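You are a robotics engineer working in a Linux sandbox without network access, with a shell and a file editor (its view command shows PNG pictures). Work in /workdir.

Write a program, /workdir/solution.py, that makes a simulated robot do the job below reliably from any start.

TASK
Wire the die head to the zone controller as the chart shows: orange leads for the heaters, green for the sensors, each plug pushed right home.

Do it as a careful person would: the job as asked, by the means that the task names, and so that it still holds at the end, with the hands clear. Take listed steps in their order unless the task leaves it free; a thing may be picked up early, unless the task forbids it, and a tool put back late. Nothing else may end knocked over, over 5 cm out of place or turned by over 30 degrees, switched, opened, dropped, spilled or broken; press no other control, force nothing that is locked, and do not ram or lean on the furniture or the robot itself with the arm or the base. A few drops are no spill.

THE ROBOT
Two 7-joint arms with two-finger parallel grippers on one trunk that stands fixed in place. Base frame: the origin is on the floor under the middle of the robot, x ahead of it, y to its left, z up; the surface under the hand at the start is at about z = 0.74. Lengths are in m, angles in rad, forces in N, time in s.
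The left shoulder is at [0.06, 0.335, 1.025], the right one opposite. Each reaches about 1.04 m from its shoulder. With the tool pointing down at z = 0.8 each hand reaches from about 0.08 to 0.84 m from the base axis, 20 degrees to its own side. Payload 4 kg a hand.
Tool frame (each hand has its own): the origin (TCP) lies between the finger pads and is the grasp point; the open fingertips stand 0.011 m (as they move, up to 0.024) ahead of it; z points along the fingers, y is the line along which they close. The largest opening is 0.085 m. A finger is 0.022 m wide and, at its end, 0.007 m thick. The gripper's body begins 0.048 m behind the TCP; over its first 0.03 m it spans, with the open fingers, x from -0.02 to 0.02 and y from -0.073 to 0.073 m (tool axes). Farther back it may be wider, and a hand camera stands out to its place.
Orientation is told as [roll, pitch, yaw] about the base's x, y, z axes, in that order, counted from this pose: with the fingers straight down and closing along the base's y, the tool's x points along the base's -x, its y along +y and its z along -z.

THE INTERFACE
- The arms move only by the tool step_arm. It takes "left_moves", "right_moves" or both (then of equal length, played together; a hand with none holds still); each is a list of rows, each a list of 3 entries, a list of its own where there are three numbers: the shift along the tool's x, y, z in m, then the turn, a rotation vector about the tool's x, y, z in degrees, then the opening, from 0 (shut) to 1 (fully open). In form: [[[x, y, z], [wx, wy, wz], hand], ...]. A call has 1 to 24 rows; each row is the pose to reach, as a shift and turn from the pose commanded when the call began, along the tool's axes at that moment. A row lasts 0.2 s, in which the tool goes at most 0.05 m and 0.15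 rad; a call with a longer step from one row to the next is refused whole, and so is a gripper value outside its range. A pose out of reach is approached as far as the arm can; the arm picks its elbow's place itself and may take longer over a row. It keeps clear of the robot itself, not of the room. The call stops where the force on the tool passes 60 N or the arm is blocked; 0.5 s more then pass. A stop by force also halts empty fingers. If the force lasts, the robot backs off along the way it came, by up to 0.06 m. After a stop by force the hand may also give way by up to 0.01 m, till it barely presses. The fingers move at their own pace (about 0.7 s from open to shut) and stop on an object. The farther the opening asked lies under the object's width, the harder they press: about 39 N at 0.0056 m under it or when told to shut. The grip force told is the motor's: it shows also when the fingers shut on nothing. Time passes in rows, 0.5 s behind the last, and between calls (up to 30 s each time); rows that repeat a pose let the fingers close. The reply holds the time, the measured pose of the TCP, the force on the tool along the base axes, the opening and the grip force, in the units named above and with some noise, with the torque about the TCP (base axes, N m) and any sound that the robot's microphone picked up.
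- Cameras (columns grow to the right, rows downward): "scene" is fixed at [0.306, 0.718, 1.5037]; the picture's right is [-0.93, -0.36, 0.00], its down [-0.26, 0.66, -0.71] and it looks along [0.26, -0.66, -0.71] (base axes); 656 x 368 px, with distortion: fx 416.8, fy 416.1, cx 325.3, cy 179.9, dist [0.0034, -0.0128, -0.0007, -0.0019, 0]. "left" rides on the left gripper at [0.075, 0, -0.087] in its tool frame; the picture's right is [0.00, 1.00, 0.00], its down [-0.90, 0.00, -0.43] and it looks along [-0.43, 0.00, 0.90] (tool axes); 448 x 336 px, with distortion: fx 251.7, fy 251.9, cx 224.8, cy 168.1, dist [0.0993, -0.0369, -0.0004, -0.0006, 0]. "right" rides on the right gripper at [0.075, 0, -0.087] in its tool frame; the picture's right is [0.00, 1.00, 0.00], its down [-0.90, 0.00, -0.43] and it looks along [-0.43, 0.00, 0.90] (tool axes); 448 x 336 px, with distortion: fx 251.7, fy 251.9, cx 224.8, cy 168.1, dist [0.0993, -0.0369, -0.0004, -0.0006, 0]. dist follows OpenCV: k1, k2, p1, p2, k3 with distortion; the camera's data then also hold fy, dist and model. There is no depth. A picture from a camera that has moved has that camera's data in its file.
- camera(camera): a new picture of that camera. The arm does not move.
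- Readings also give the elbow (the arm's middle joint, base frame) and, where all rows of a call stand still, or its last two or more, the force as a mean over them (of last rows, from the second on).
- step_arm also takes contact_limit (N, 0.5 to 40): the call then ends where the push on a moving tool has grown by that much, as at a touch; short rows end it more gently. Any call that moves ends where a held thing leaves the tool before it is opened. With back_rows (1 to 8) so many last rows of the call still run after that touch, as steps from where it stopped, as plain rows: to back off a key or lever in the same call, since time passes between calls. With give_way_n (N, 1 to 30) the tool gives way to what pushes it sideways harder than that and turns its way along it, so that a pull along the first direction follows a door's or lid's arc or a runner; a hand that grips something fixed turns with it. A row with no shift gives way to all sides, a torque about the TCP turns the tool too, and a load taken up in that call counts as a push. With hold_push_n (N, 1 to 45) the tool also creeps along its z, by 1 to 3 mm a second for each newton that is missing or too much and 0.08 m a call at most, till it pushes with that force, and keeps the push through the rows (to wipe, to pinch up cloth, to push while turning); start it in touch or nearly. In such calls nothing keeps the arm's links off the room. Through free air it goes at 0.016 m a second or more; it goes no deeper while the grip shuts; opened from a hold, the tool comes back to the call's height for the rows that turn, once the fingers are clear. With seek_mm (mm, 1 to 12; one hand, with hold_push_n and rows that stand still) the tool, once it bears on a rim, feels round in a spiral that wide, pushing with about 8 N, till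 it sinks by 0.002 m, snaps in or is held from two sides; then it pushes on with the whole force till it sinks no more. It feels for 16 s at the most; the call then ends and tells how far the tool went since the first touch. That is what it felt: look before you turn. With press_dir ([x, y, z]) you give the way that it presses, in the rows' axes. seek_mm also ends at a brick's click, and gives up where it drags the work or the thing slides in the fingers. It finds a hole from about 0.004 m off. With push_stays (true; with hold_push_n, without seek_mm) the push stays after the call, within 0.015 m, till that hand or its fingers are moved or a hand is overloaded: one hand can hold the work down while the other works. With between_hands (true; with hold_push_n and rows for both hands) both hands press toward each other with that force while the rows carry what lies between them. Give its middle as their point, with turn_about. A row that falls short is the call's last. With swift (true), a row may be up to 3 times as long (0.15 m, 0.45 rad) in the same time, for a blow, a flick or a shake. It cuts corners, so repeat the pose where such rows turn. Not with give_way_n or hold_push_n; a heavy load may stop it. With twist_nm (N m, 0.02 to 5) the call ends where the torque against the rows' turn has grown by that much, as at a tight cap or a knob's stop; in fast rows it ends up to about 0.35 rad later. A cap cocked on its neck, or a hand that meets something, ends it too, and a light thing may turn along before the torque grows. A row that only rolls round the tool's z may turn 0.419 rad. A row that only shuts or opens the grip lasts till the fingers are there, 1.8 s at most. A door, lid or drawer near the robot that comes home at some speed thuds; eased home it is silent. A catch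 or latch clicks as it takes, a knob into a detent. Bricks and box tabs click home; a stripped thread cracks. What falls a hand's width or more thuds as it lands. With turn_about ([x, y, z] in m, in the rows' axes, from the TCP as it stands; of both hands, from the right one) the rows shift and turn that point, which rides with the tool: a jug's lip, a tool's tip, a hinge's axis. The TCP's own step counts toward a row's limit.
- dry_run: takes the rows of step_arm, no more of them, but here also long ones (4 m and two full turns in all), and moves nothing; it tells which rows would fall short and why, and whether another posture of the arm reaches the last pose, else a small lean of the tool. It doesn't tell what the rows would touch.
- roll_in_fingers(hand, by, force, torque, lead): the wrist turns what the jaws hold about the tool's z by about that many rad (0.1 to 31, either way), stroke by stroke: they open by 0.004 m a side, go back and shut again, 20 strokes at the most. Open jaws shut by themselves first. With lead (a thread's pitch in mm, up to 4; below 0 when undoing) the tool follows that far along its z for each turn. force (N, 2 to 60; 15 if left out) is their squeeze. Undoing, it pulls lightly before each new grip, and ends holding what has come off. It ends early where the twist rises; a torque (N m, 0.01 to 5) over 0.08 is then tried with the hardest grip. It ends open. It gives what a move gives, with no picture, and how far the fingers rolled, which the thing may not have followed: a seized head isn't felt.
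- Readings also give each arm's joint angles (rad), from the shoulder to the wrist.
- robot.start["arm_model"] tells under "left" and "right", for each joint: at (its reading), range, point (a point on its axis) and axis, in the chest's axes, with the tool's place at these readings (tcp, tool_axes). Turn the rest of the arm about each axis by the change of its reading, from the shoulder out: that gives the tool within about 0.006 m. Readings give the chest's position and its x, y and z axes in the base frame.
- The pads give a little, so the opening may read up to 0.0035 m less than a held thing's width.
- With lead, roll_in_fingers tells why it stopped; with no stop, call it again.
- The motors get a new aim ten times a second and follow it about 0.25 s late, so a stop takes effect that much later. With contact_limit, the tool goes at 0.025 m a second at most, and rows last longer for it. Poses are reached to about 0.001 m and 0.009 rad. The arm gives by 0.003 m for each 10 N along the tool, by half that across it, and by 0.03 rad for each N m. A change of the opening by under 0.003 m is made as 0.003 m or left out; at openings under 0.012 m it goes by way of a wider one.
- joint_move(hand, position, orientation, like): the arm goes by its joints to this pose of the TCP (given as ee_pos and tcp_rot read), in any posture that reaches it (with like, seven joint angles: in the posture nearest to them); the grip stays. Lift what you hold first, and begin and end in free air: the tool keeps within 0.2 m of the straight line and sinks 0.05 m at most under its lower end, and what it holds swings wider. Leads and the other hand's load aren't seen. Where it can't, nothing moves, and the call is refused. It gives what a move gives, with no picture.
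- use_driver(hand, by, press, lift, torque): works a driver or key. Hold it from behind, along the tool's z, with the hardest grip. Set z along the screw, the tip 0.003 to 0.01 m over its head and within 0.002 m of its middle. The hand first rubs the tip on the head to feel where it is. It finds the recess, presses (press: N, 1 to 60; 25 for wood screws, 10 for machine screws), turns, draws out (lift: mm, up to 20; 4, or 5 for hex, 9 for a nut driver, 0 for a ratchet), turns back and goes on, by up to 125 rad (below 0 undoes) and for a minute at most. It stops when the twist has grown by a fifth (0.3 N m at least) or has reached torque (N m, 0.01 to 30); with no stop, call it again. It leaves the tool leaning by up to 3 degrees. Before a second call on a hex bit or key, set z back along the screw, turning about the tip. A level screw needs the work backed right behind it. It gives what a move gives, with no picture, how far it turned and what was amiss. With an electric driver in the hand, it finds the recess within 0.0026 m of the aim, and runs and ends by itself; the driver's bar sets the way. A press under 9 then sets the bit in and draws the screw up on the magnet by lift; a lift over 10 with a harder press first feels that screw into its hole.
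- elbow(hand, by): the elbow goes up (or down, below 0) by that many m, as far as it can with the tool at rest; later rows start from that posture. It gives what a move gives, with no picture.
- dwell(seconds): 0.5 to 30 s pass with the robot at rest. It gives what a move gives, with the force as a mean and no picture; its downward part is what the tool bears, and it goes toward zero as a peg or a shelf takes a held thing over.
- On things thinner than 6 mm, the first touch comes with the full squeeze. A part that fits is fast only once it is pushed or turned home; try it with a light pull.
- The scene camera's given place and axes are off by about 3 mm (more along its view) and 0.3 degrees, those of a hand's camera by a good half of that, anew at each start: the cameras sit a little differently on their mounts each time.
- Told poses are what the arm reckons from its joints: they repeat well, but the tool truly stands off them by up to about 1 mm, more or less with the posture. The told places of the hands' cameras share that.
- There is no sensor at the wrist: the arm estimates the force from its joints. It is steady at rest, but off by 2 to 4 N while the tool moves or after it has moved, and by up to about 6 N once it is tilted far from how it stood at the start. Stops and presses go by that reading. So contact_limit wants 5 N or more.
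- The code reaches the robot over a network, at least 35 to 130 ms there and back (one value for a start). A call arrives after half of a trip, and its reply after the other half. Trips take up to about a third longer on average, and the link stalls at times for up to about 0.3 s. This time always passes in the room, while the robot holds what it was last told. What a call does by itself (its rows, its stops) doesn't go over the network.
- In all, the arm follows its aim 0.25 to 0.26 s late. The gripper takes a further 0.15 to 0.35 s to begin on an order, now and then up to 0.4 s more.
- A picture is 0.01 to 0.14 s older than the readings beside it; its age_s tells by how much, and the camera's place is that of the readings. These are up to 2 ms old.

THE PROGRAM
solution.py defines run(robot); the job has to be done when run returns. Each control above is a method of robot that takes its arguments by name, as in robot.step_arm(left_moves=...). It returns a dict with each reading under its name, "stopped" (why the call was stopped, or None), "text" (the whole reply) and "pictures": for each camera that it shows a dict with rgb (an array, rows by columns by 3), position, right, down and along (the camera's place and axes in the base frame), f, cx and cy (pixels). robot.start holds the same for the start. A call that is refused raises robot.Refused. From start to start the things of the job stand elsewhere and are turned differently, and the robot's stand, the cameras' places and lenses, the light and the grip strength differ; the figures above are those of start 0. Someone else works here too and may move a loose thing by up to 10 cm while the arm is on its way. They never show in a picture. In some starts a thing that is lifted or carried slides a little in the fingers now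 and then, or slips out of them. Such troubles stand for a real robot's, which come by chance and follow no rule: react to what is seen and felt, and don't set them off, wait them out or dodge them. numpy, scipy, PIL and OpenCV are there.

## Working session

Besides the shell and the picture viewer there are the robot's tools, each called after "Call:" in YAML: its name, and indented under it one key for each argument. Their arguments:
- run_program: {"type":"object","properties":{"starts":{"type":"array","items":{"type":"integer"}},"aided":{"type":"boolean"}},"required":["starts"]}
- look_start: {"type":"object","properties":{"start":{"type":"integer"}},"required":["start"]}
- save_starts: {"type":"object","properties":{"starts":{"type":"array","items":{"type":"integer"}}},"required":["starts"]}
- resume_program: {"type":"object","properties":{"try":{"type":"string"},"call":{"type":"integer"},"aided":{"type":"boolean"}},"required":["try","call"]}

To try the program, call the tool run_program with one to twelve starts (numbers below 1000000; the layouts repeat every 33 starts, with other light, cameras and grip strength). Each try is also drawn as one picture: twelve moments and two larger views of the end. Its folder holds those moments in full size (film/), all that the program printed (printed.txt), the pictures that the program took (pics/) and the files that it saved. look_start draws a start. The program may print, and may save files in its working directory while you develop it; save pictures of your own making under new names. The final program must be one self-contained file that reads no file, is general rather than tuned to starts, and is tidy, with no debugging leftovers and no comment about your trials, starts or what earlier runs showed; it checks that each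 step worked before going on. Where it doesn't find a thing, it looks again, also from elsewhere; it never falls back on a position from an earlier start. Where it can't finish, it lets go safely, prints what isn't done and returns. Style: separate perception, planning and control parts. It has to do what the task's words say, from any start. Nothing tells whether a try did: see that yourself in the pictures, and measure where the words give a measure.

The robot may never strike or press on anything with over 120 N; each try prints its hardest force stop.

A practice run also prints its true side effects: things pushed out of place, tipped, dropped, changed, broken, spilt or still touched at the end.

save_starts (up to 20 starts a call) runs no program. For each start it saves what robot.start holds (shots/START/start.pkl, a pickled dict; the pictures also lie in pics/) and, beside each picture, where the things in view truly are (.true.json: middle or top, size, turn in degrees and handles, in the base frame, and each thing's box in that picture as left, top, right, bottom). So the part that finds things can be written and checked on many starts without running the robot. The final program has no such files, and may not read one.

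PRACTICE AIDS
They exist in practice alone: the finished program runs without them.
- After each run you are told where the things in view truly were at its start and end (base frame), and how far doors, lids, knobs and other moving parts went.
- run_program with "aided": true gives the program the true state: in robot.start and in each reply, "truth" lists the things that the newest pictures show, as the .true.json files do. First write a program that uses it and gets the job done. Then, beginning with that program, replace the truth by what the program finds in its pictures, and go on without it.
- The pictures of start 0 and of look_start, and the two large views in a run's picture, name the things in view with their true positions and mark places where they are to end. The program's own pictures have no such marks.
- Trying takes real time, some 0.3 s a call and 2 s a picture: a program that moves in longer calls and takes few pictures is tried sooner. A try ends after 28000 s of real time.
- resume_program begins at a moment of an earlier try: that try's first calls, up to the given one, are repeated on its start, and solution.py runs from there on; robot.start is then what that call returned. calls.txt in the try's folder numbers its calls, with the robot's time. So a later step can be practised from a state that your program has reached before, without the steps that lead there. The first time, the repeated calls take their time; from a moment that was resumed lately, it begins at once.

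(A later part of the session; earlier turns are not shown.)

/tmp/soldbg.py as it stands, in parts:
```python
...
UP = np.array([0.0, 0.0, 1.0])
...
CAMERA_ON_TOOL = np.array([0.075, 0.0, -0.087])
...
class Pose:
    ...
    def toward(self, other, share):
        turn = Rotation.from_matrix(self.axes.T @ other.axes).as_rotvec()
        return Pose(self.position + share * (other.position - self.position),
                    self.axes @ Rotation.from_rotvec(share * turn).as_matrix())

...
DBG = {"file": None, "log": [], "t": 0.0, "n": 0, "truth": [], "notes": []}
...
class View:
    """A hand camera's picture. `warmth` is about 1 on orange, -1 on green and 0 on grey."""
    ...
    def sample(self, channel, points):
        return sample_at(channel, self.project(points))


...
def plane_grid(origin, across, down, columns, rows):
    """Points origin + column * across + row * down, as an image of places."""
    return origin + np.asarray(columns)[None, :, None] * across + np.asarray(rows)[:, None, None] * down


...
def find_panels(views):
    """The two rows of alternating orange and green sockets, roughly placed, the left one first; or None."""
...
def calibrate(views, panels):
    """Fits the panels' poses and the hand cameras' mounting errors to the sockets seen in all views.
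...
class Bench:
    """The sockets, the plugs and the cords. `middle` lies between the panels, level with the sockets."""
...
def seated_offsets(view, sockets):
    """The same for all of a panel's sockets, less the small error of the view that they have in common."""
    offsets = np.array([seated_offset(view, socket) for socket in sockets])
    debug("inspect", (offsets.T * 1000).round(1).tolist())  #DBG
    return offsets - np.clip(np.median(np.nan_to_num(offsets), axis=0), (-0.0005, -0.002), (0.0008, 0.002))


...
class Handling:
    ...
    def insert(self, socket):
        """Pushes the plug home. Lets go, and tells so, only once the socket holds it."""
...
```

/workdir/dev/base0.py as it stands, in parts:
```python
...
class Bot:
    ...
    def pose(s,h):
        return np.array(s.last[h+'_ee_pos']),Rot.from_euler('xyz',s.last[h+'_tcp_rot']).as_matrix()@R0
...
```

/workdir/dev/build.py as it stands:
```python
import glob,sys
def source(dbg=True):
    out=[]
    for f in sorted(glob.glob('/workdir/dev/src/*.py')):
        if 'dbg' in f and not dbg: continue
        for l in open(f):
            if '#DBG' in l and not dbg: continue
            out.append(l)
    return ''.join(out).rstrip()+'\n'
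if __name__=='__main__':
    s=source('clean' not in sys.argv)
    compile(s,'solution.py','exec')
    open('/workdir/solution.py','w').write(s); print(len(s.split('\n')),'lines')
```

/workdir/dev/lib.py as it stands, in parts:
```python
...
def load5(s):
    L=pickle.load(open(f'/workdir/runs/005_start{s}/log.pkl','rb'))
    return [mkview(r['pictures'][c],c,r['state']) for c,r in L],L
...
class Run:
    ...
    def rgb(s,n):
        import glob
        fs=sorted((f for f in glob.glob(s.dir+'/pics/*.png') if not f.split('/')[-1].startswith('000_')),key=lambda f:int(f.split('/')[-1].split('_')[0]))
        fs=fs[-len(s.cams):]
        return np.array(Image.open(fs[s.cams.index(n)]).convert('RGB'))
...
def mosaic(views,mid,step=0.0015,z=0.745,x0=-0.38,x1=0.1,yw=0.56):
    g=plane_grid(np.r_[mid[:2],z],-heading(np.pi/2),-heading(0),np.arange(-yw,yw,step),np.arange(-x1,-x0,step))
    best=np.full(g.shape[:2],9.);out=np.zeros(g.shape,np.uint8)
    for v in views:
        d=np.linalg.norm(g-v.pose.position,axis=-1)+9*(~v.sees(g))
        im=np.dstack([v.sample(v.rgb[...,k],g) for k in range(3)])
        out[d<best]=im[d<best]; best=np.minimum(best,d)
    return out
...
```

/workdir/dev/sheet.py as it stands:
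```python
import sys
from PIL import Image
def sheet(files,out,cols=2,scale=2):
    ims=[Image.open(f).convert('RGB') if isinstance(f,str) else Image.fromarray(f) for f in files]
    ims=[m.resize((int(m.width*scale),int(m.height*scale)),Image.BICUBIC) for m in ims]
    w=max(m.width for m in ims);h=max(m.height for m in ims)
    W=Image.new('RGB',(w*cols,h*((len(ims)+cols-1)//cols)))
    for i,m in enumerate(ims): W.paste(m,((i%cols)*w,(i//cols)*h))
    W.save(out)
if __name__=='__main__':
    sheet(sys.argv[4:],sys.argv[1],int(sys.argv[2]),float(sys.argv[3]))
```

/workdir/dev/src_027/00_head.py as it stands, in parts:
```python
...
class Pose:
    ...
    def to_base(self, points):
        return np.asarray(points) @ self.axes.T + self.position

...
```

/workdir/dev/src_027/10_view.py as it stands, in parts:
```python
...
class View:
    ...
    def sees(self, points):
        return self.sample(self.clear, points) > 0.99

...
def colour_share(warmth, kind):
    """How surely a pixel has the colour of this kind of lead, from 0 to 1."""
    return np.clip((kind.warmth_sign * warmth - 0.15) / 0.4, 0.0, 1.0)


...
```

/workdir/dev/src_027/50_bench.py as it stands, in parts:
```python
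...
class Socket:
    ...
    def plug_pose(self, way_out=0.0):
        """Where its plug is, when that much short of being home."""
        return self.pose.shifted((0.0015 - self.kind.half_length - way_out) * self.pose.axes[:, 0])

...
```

```bash
cd /workdir; cat > /tmp/cl.py <<'E'
# views of a clean run, from its pictures alone
import sys,glob,json; sys.path.insert(0,'/workdir/dev')
from lib import *
import soldbg; soldbg.DBG['file']='off'
CAMAX=np.array([[0,1,0],[-0.9,0,-0.43],[-0.43,0,0.9]],float).T; u,_,v=np.linalg.svd(CAMAX); CAMAX=u@v
def index(run):
    fs=sorted((f for f in glob.glob('/workdir/runs/'+run+'/pics/*.json') if 'true' not in f and not f.split('/')[-1].startswith('000_') and 'scene' not in f),key=lambda f:int(f.split('/')[-1].split('_')[0]))
    calls=[l.split() for l in open('/workdir/runs/'+run+'/calls.txt') if 'camera' in l]
    fs=fs[-len(calls):]
    return [(int(c[0]),float(c[1]),f,json.load(open(f))) for c,f in zip(calls,fs)]
def view(e,m=None):
    n,t,f,j=e; hand='left' if 'left' in f else 'right'
    ax=np.array([j['right'],j['down'],j['along']]).T@CAMAX.T
    tool=Pose(np.array(j['position'])-ax@CAMERA_ON_TOOL,ax)
    return View(dict(j,rgb=np.array(Image.open(f[:-4]+'png').convert('RGB'))),hand,tool,0.085,m[hand] if m else np.zeros(6))
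def setup(I):
    V=[view(e) for e in I[:10]]; P=find_panels(V[:2]); m=calibrate(V,P); return P,m
def surveys(I):
    return [I[i:i+6] for i in range(len(I)-5) if all(abs(I[i+k][3]['position'][2]-0.7903-z)<0.006 for k,z in enumerate((.33,.33,.29,.29,.33,.33)))]
def inspects(I):
    return [I[i:i+2] for i in range(10,len(I)-1) if I[i+1][0]==I[i][0]+1 and all(abs(I[i+k][3]['position'][2]-0.9903)<0.006 for k in (0,1))]
E
cat > /tmp/ends2.py <<'E'
from cl import *
rows=[]
for d in sorted(glob.glob('/workdir/runs/'+sys.argv[1])):
    run=d.split('/')[-1]; I=index(run); P,m=setup(I); b=Bench(P,[(0,1),(1,0),(2,2)]); ims=[]; out=[]
    for e,p,S in zip(inspects(I)[-1],P,(b.sockets[:6],b.sockets[6:])):
        v=view(e,m); st=0.00045
        g=plane_grid(p.pose.position+0.007*UP,-p.pose.axes[:,1],-p.pose.axes[:,0],np.arange(-0.145,0.145,st),np.arange(-0.006,0.045,st))
        im=np.dstack([v.sample(v.rgb[...,k],g) for k in range(3)]); ims.append(np.clip(im*150/np.percentile(im,70),0,255).astype(np.uint8))
        out+=(seated_offsets(v,S)[:,0]*1000).round(1).tolist()
    im=np.ascontiguousarray(np.hstack(ims)); cv2.putText(im,d.split('start')[-1],(3,105),0,.6,(255,0,0),2); rows.append(im)
    print(run,'surveys',len(surveys(I)),'inspects',len(inspects(I)),'last at call',inspects(I)[-1][0][0],'out mm',out)
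Image.fromarray(np.vstack(rows)).save('/workdir/v/a.png')
E
cat > /tmp/mos2.py <<'E'
from cl import *
I=index(sys.argv[1]); P,m=setup(I); mid=P[0].pose.toward(P[1].pose,.5).position
S=surveys(I)[int(sys.argv[2]):int(sys.argv[3])]; ims=[]
for s in S:
    im=mosaic([view(e,m) for e in s],mid,0.0019,x0=-0.34,x1=0.06,yw=0.42); im=np.clip(im*(140/np.median(im)),0,255).astype(np.uint8)
    cv2.putText(im,'#%d %.0fs'%s[0][:2],(3,14),0,.5,(255,255,0)); ims.append(im)
while len(ims)%3: ims.append(ims[0]*0)
Image.fromarray(np.vstack([np.hstack(ims[i:i+3]) for i in range(0,len(ims),3)])).save(sys.argv[4])
E
cd /tmp; python3 ends2.py '027*'; python3 mos2.py 027_start32 12 33 /workdir/v/b.png
```

```text
027_start32 surveys 32 inspects 2 last at call 1141 out mm [0.3, -0.2, 1.0, -0.3, 0.2, -0.5, 0.2, -0.1, 0.6, -0.4, 0.1, -0.6]
027_start330 surveys 17 inspects 1 last at call 637 out mm [-0.3, 0.2, 0.3, 0.1, -0.1, -0.2, 0.1, 0.1, 0.2, -0.3, -0.1, -0.6]
027_start331 surveys 16 inspects 1 last at call 593 out mm [-0.2, 0.3, 0.0, -0.0, 0.2, -0.3, 0.1, -0.0, 0.2, -0.2, 0.0, -0.5]
027_start332 surveys 16 inspects 1 last at call 585 out mm [-0.3, 0.1, 0.1, -0.1, -0.1, 0.1, 0.0, 0.0, -0.0, -0.2, 0.0, -0.4]
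027_start334 surveys 17 inspects 1 last at call 630 out mm [-0.1, -0.0, -0.0, 0.2, 0.0, 0.0, 0.1, -0.2, 0.1, -0.3, 0.2, -0.1]
027_start336 surveys 19 inspects 1 last at call 714 out mm [-0.7, 0.1, -0.3, 0.3, 0.1, -0.1, 0.1, -0.2, 0.7, -0.1, 0.3, -0.2]
027_start342 surveys 16 inspects 1 last at call 583 out mm [-0.5, -0.0, -0.3, 0.4, 0.0, 0.0, 0.4, 0.0, -0.0, -0.3, 0.5, -0.4]
027_start344 surveys 20 inspects 1 last at call 685 out mm [0.0, 0.3, -0.0, -0.0, 0.4, -0.0, 0.2, -0.2, 0.2, -0.3, 0.4, -0.4]
027_start346 surveys 18 inspects 3 last at call 709 out mm [-0.4, 0.4, 0.0, -0.1, 0.4, -0.1, 0.1, -0.1, 0.2, -0.2, 0.4, -0.1]
027_start348 surveys 17 inspects 1 last at call 674 out mm [-0.5, 0.1, -0.1, 0.1, 0.4, -0.2, 0.4, -0.2, 0.2, -0.3, 0.3, -0.5]
027_start349 surveys 22 inspects 1 last at call 780 out mm [-0.5, -0.2, -0.1, 0.2, 0.1, 0.2, 0.4, -0.0, 0.2, -0.4, 0.0, -0.6]
027_start351 surveys 19 inspects 2 last at call 681 out mm [-0.2, 0.5, -0.2, 0.1, 0.1, -0.1, -0.1, 0.1, 0.1, -0.2, 0.1, -0.2]
```

View /workdir/v/a.png

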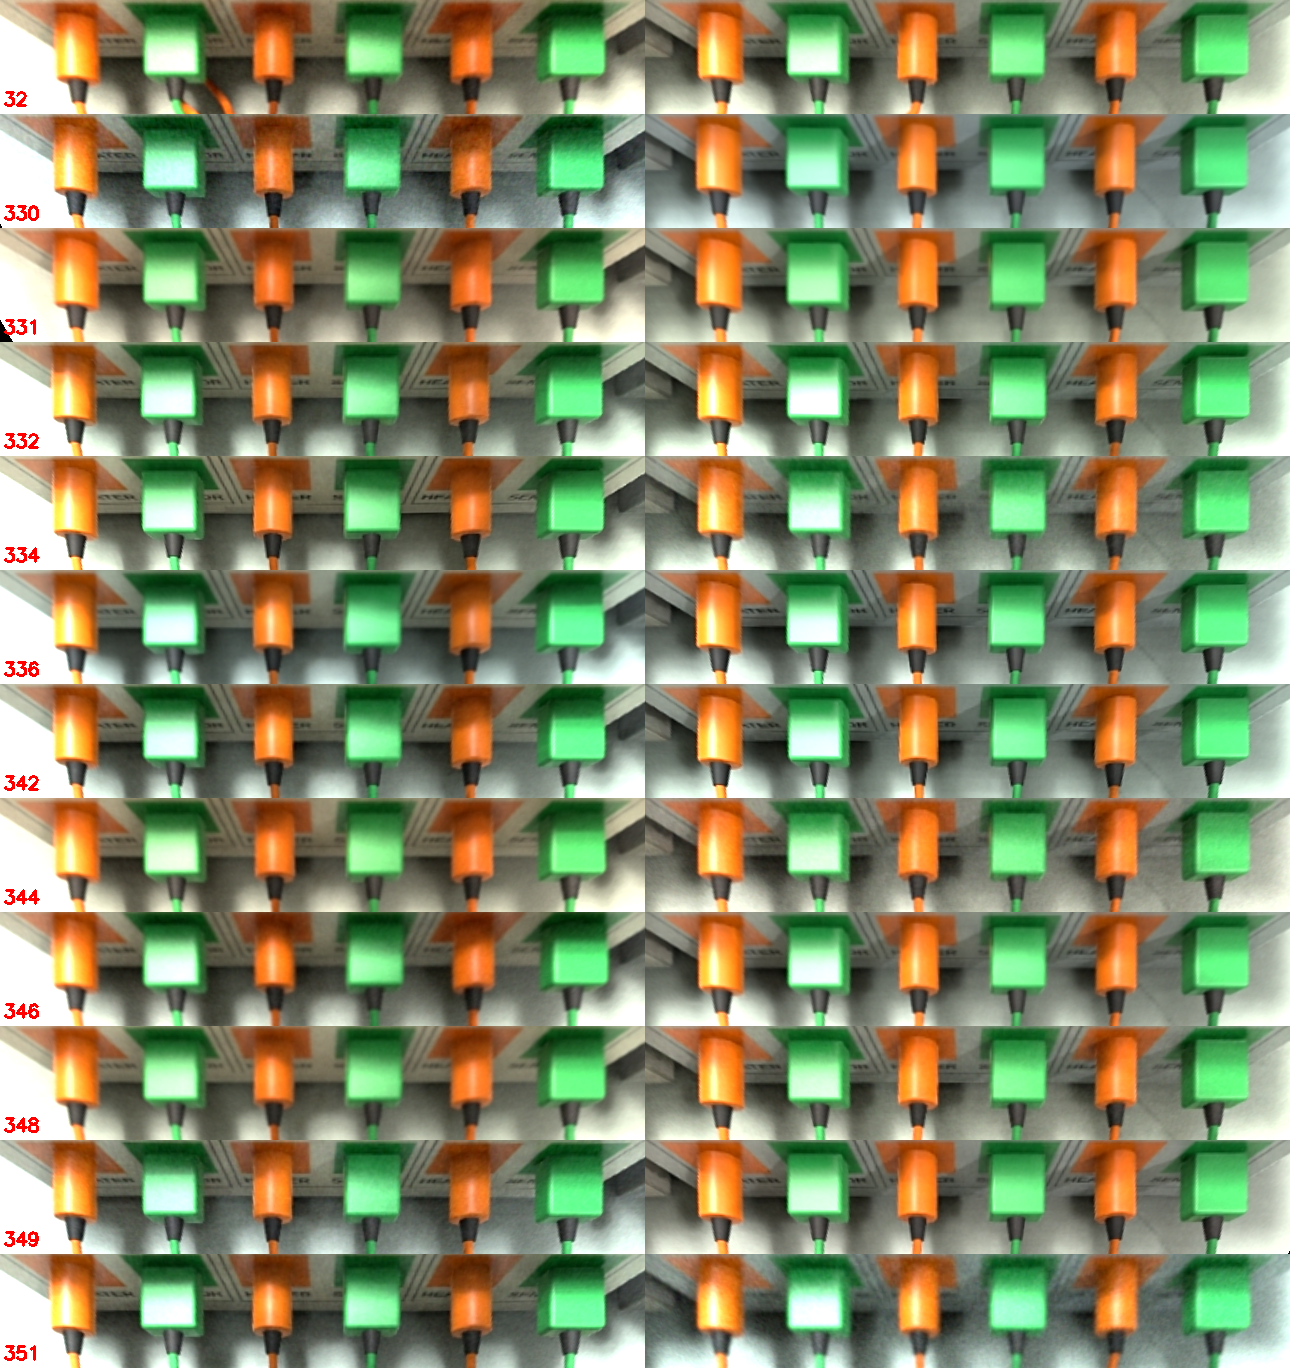

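View /workdir/v/b.png

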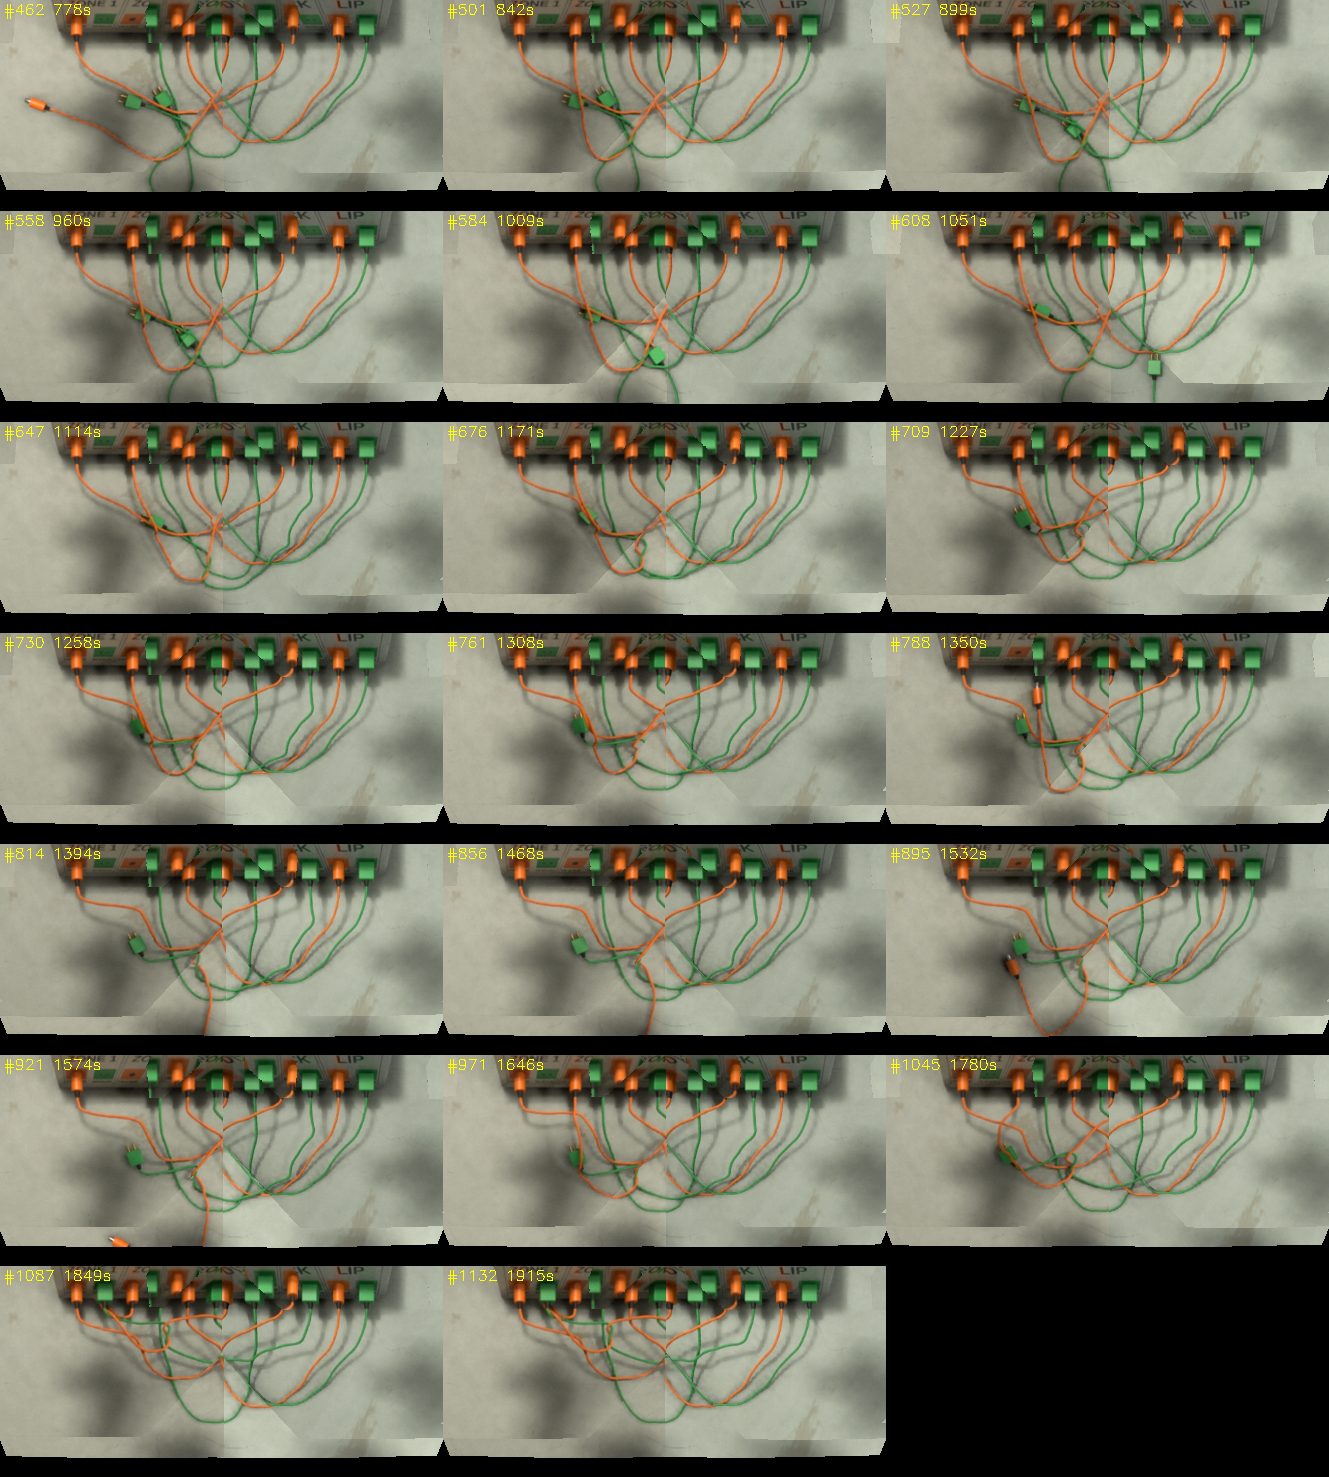

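```bash
cd /tmp; cat > seq.py <<'E'
from cl import *
for d in sorted(glob.glob('/workdir/runs/'+sys.argv[1])):
    run=d.split('/')[-1]; I=index(run); P,m=setup(I); b=Bench(P,[(0,1),(1,0),(2,2)]); prev=set(); out=[]; S=surveys(I)
    for s in S:
        V=[view(e,m) for e in s]; now=set()
        for i,so in enumerate(b.sockets):
            back=so.plug_pose().to_base([[-0.01,y,so.kind.half_height] for y in(-.005,0,.005)])
            sh=[colour_share(v.sample(v.warmth,back),so.kind).min() for v in V if v.sees(back).all()]
            if sh and np.median(sh)>0.5: now.add(i)
        out.append(''.join('+%d'%i for i in now-prev)+''.join('(LOST %d)'%i for i in prev-now) or '.#%d'%s[0][0]); prev=now
    print(run,' '.join(out[1:]))
E
python3 seq.py '027*'; python3 mos2.py 027_start32 0 12 /workdir/v/a.png;  python3 mos2.py 027_start349 0 21 /workdir/v/b.png
```

```text
027_start32 .#51 +7 +3 .#157 .#186 +8 +0 +10 +4 +5 +11 +6 +2 .#527 .#558 .#584 .#608 +9 .#676 .#709 .#730 .#761 (LOST 2) .#814 .#856 .#895 .#921 +2 .#1045 +1 .#1132
027_start330 .#50 +7 +3 +4 +10 .#229 +1 +9 .#361 +2 +6 +8 +0 +5 .#588 +11
027_start331 +3 .#89 .#117 +0 +7 +8 +4 +10 +11 +5 .#431 +1 +9 +2 +6
027_start332 .#51 +3 +7 .#156 +1 +9 +0 +8 +2 +6 +10 +4 +5 .#537 +11
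027_start334 .#51 +3 .#118 .#145 +7 +1 +9 +0 +8 +6 +2 +4 +10 .#533 +11 +5
027_start336 .#52 +7 .#121 +6 +3 .#230 +2 .#308 +10 +4 .#419 +11 +5 +1 +9 .#619 +0 +8
027_start342 .#51 .#75 +6 +2 +3 +7 +1 +9 +0 +8 +10 +4 +5 .#536 +11
027_start344 .#52 +3 +7 .#158 .#185 +1 +9 .#293 +4 .#355 +10 .#416 +11 +5 +0 +8 .#596 +2 +6
027_start346 .#50 +6 .#119 +2 +3 +7 +10 +4 +9 .#435 +1 +0 +8 +11 +5 .#666 .#700
027_start348 .#50 +3 +7 .#151 +1 +9 +0 +8 +2 +6 +4 +10 .#538 .#563 +5 +11
027_start349 .#50 .#74 .#101 +2 +6 .#202 +9 .#263 .#283 .#306 .#333 +8 .#401 +0 +1 +7 +3 +4 +10 +11 +5
027_start351 .#50 .#77 +2 +6 .#192 +9 +1 +5 +11 .#380 +4 +10 .#483 +7 +3 +0 +8 .#672
```

View /workdir/v/a.png

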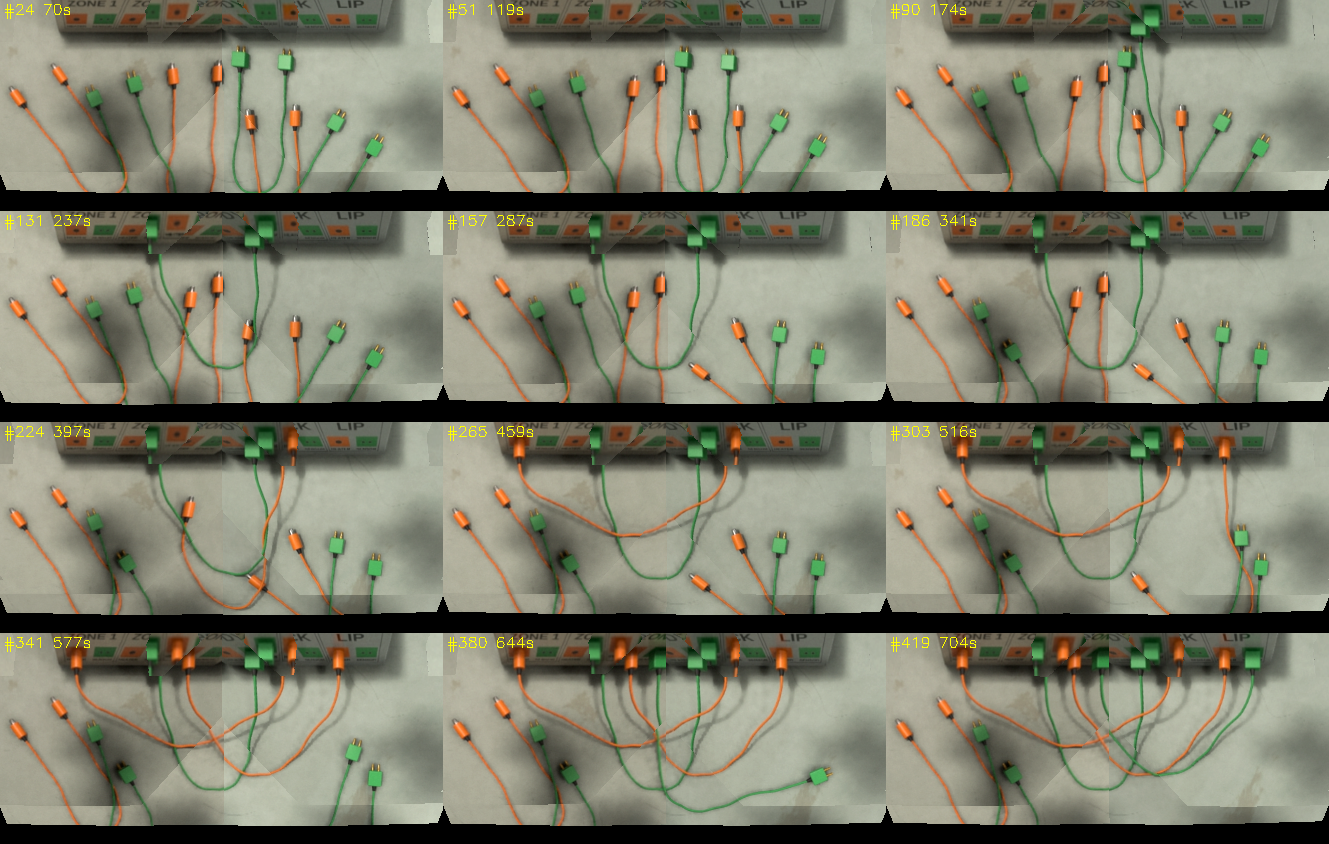

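View /workdir/v/b.png

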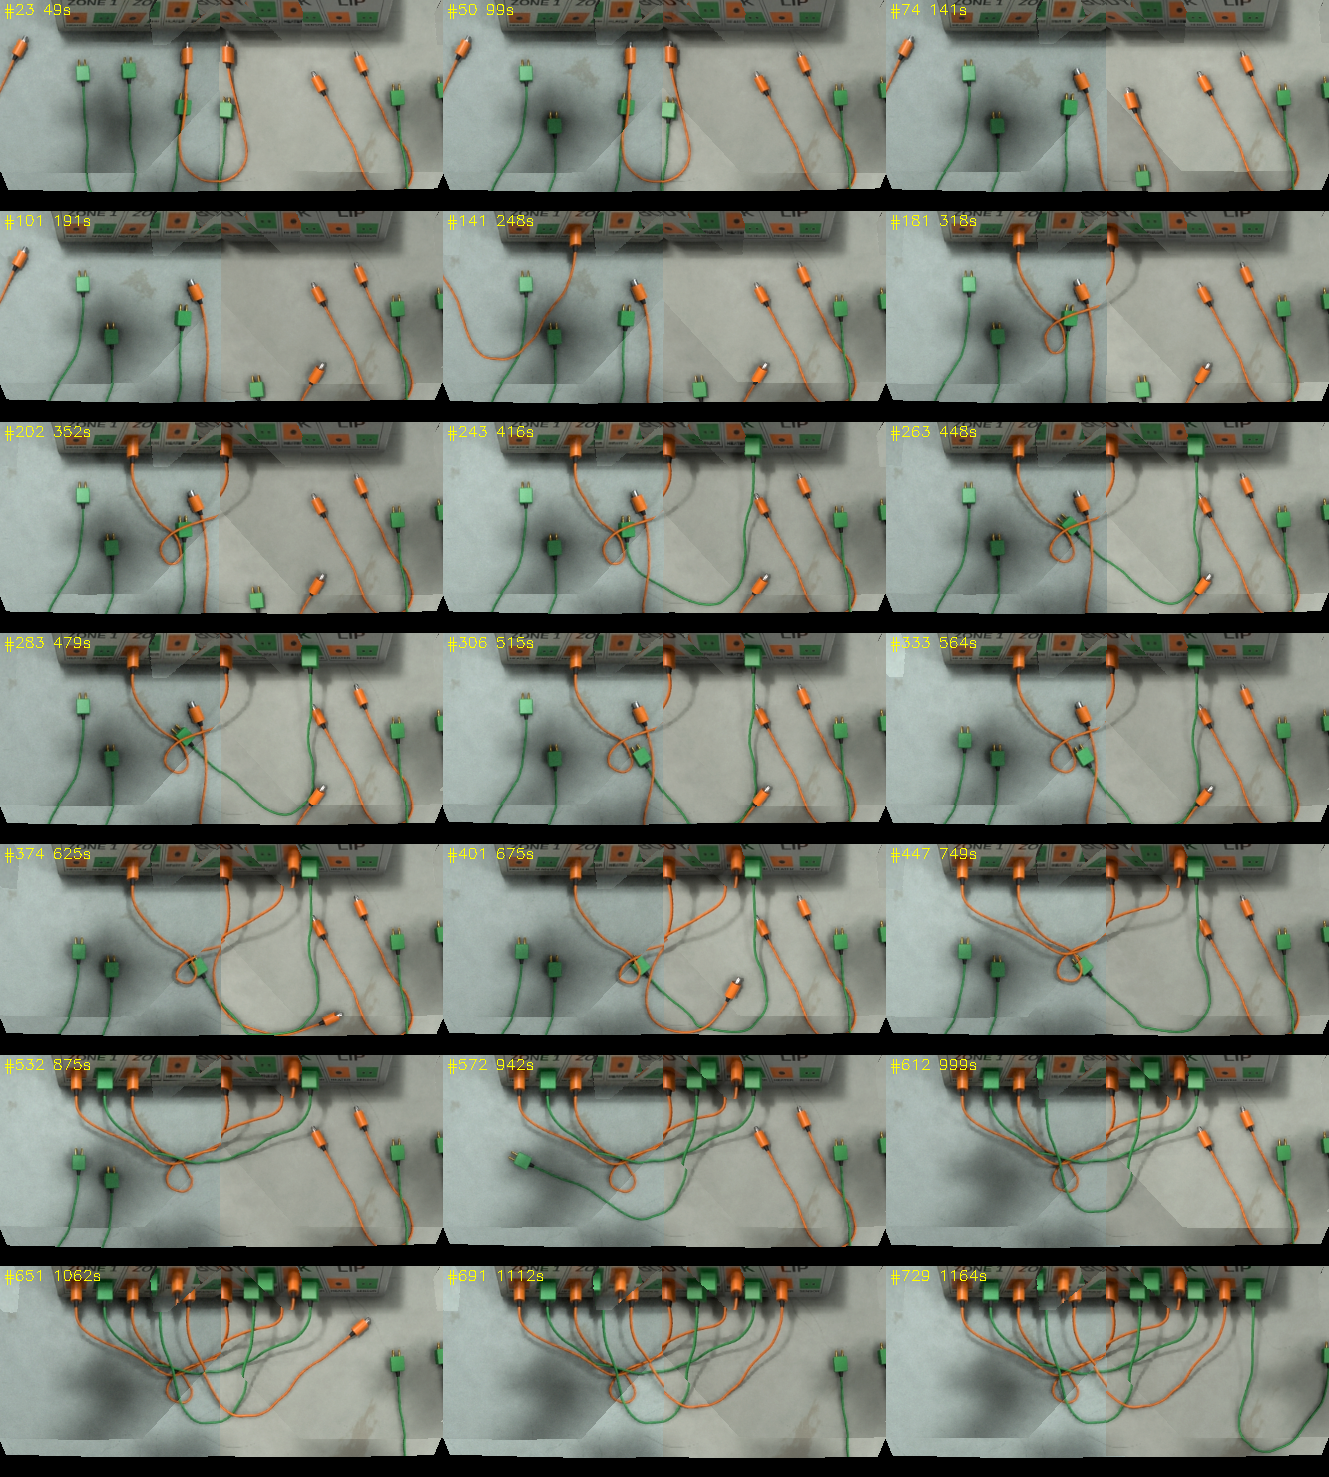

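```bash
cd /tmp; cmp /workdir/solution.py /workdir/runs/027_start32/solution.py && echo same; python3 - <<'E'
from cl import *
# calls per move, and how many close pictures each took
for d in sorted(glob.glob('/workdir/runs/027*')):
    run=d.split('/')[-1]; I=index(run); S=[s[0][0] for s in surveys(I)]
    print(run[4:],' '.join('%d/%d'%(b-a,sum(a<e[0]<b and e[3]['position'][2]<1.02 for e in I)) for a,b in zip(S,S[1:])))
E
python3 mos2.py 027_start336 1 19 /workdir/v/a.png;  python3 mos2.py 027_start344 2 20 /workdir/v/b.png
```

```text
same
start32 27/1 39/3 41/3 26/1 29/1 38/3 41/3 38/3 38/3 39/3 39/3 43/3 39/3 26/1 31/2 26/1 24/1 39/3 29/2 33/2 21/1 31/2 27/1 26/1 42/5 39/3 26/1 50/5 74/6 42/3 45/2
start330 27/1 38/3 39/3 40/3 38/3 24/1 41/3 62/4 29/1 39/3 41/3 39/3 40/3 41/3 27/1 40/3
start331 41/3 25/1 28/1 37/3 39/3 52/3 40/3 40/3 41/3 41/3 24/1 37/3 38/3 39/3 39/3
start332 28/1 39/3 39/3 27/1 40/3 39/3 40/3 38/3 39/3 38/3 40/3 39/3 41/3 27/1 39/3
start334 28/1 41/3 26/1 27/1 40/3 40/3 40/3 37/3 41/3 43/3 42/3 38/3 43/3 24/1 48/3 40/3
start336 29/1 41/3 28/1 40/3 42/3 27/1 40/3 38/2 41/3 45/3 25/1 41/3 42/3 42/3 49/3 26/1 42/3 44/3
start342 28/1 24/1 41/3 38/3 38/3 40/3 38/3 40/3 39/3 40/3 39/3 40/3 41/3 27/1 38/3
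start344 27/1 39/3 40/3 27/1 27/1 39/3 42/3 27/1 38/3 24/1 37/3 24/1 38/3 39/3 40/3 39/3 24/1 40/3 40/3
start346 27/1 40/3 29/1 37/3 42/3 67/4 40/3 38/3 66/4 26/1 49/3 38/3 38/3 38/3 40/3 28/2 34/2
start348 27/1 39/3 38/3 24/1 38/3 40/3 40/3 42/3 38/3 39/3 37/3 39/3 74/6 25/1 63/4 39/3
start349 27/1 24/1 27/1 40/3 40/3 21/1 41/3 20/1 20/1 23/1 27/1 41/3 27/1 46/3 85/5 40/3 40/3 39/3 40/3 38/3 42/3
start351 27/1 27/1 48/3 40/3 27/1 41/3 38/3 39/3 41/3 29/1 40/3 39/3 24/1 38/3 43/3 40/3 40/3 28/2
```

View /workdir/v/a.png

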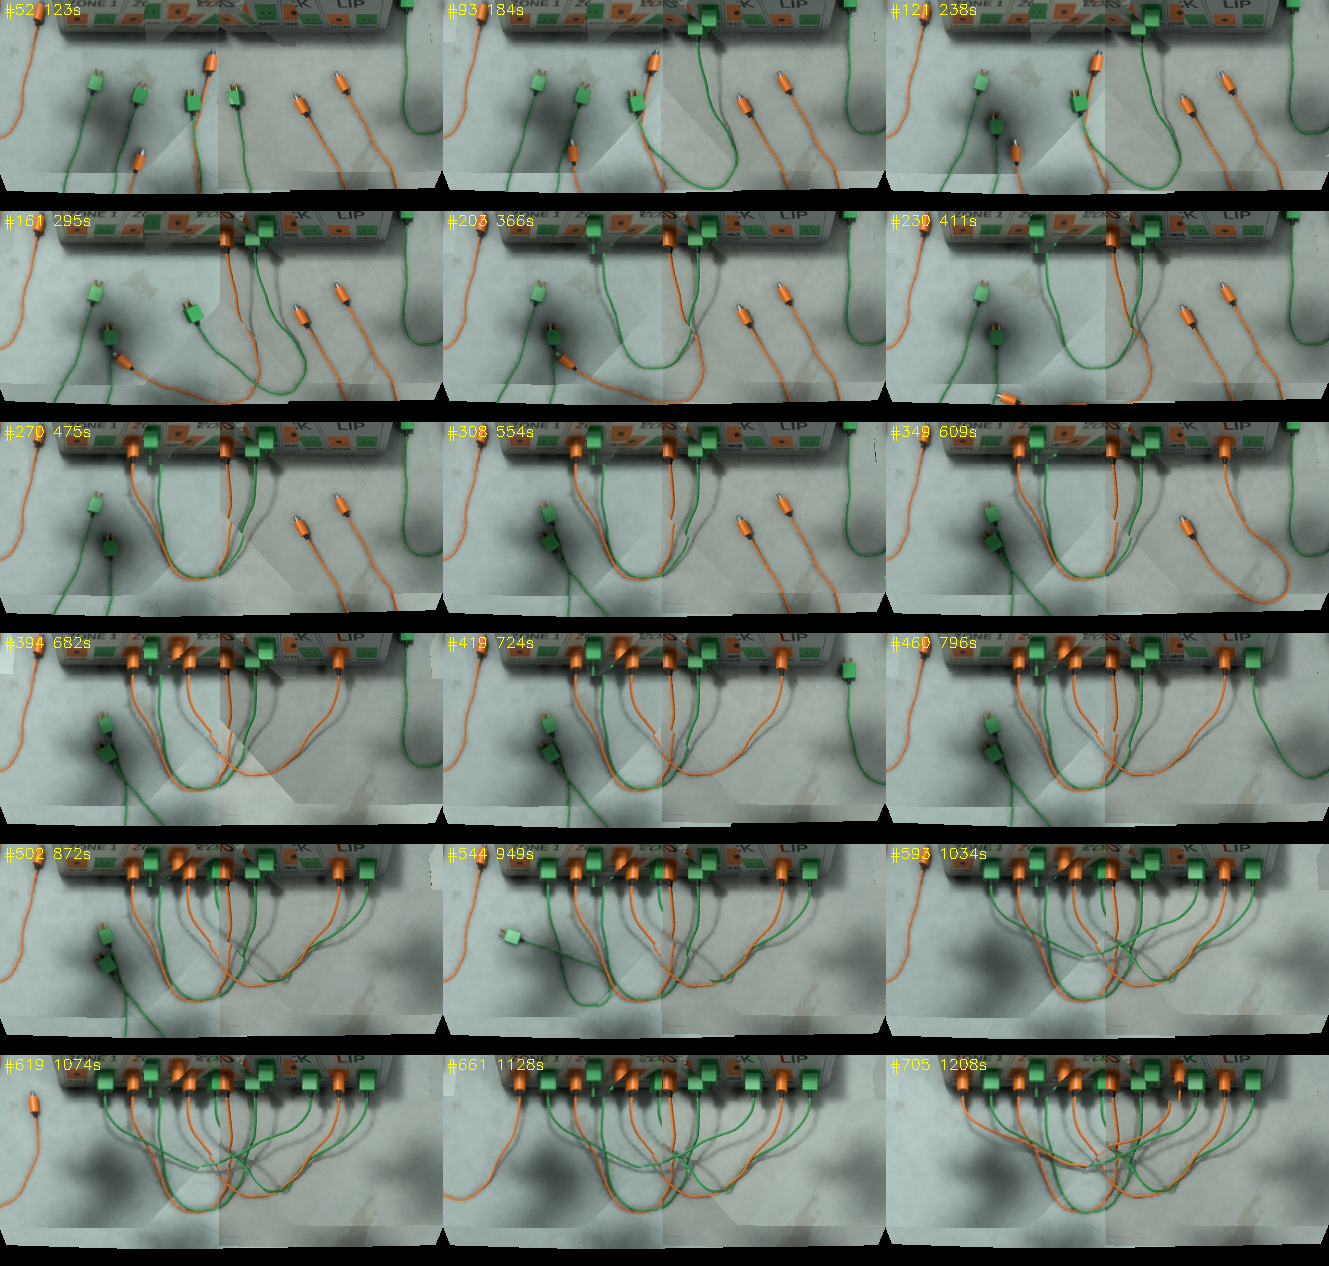

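View /workdir/v/b.png

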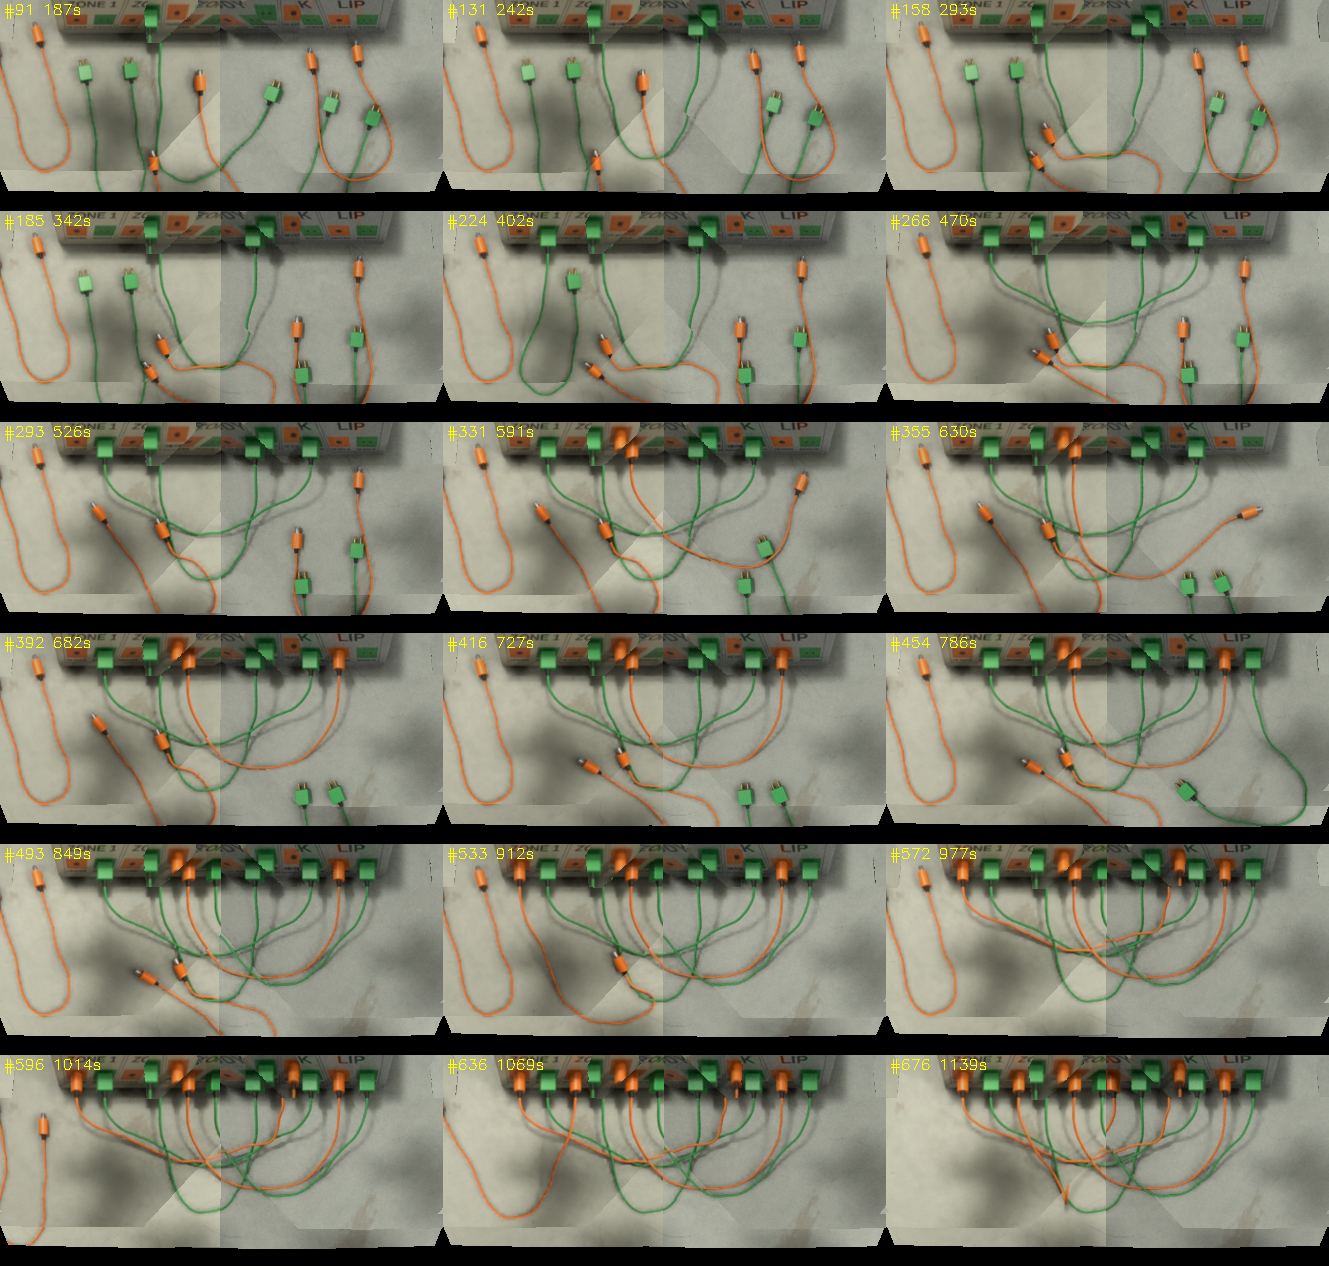

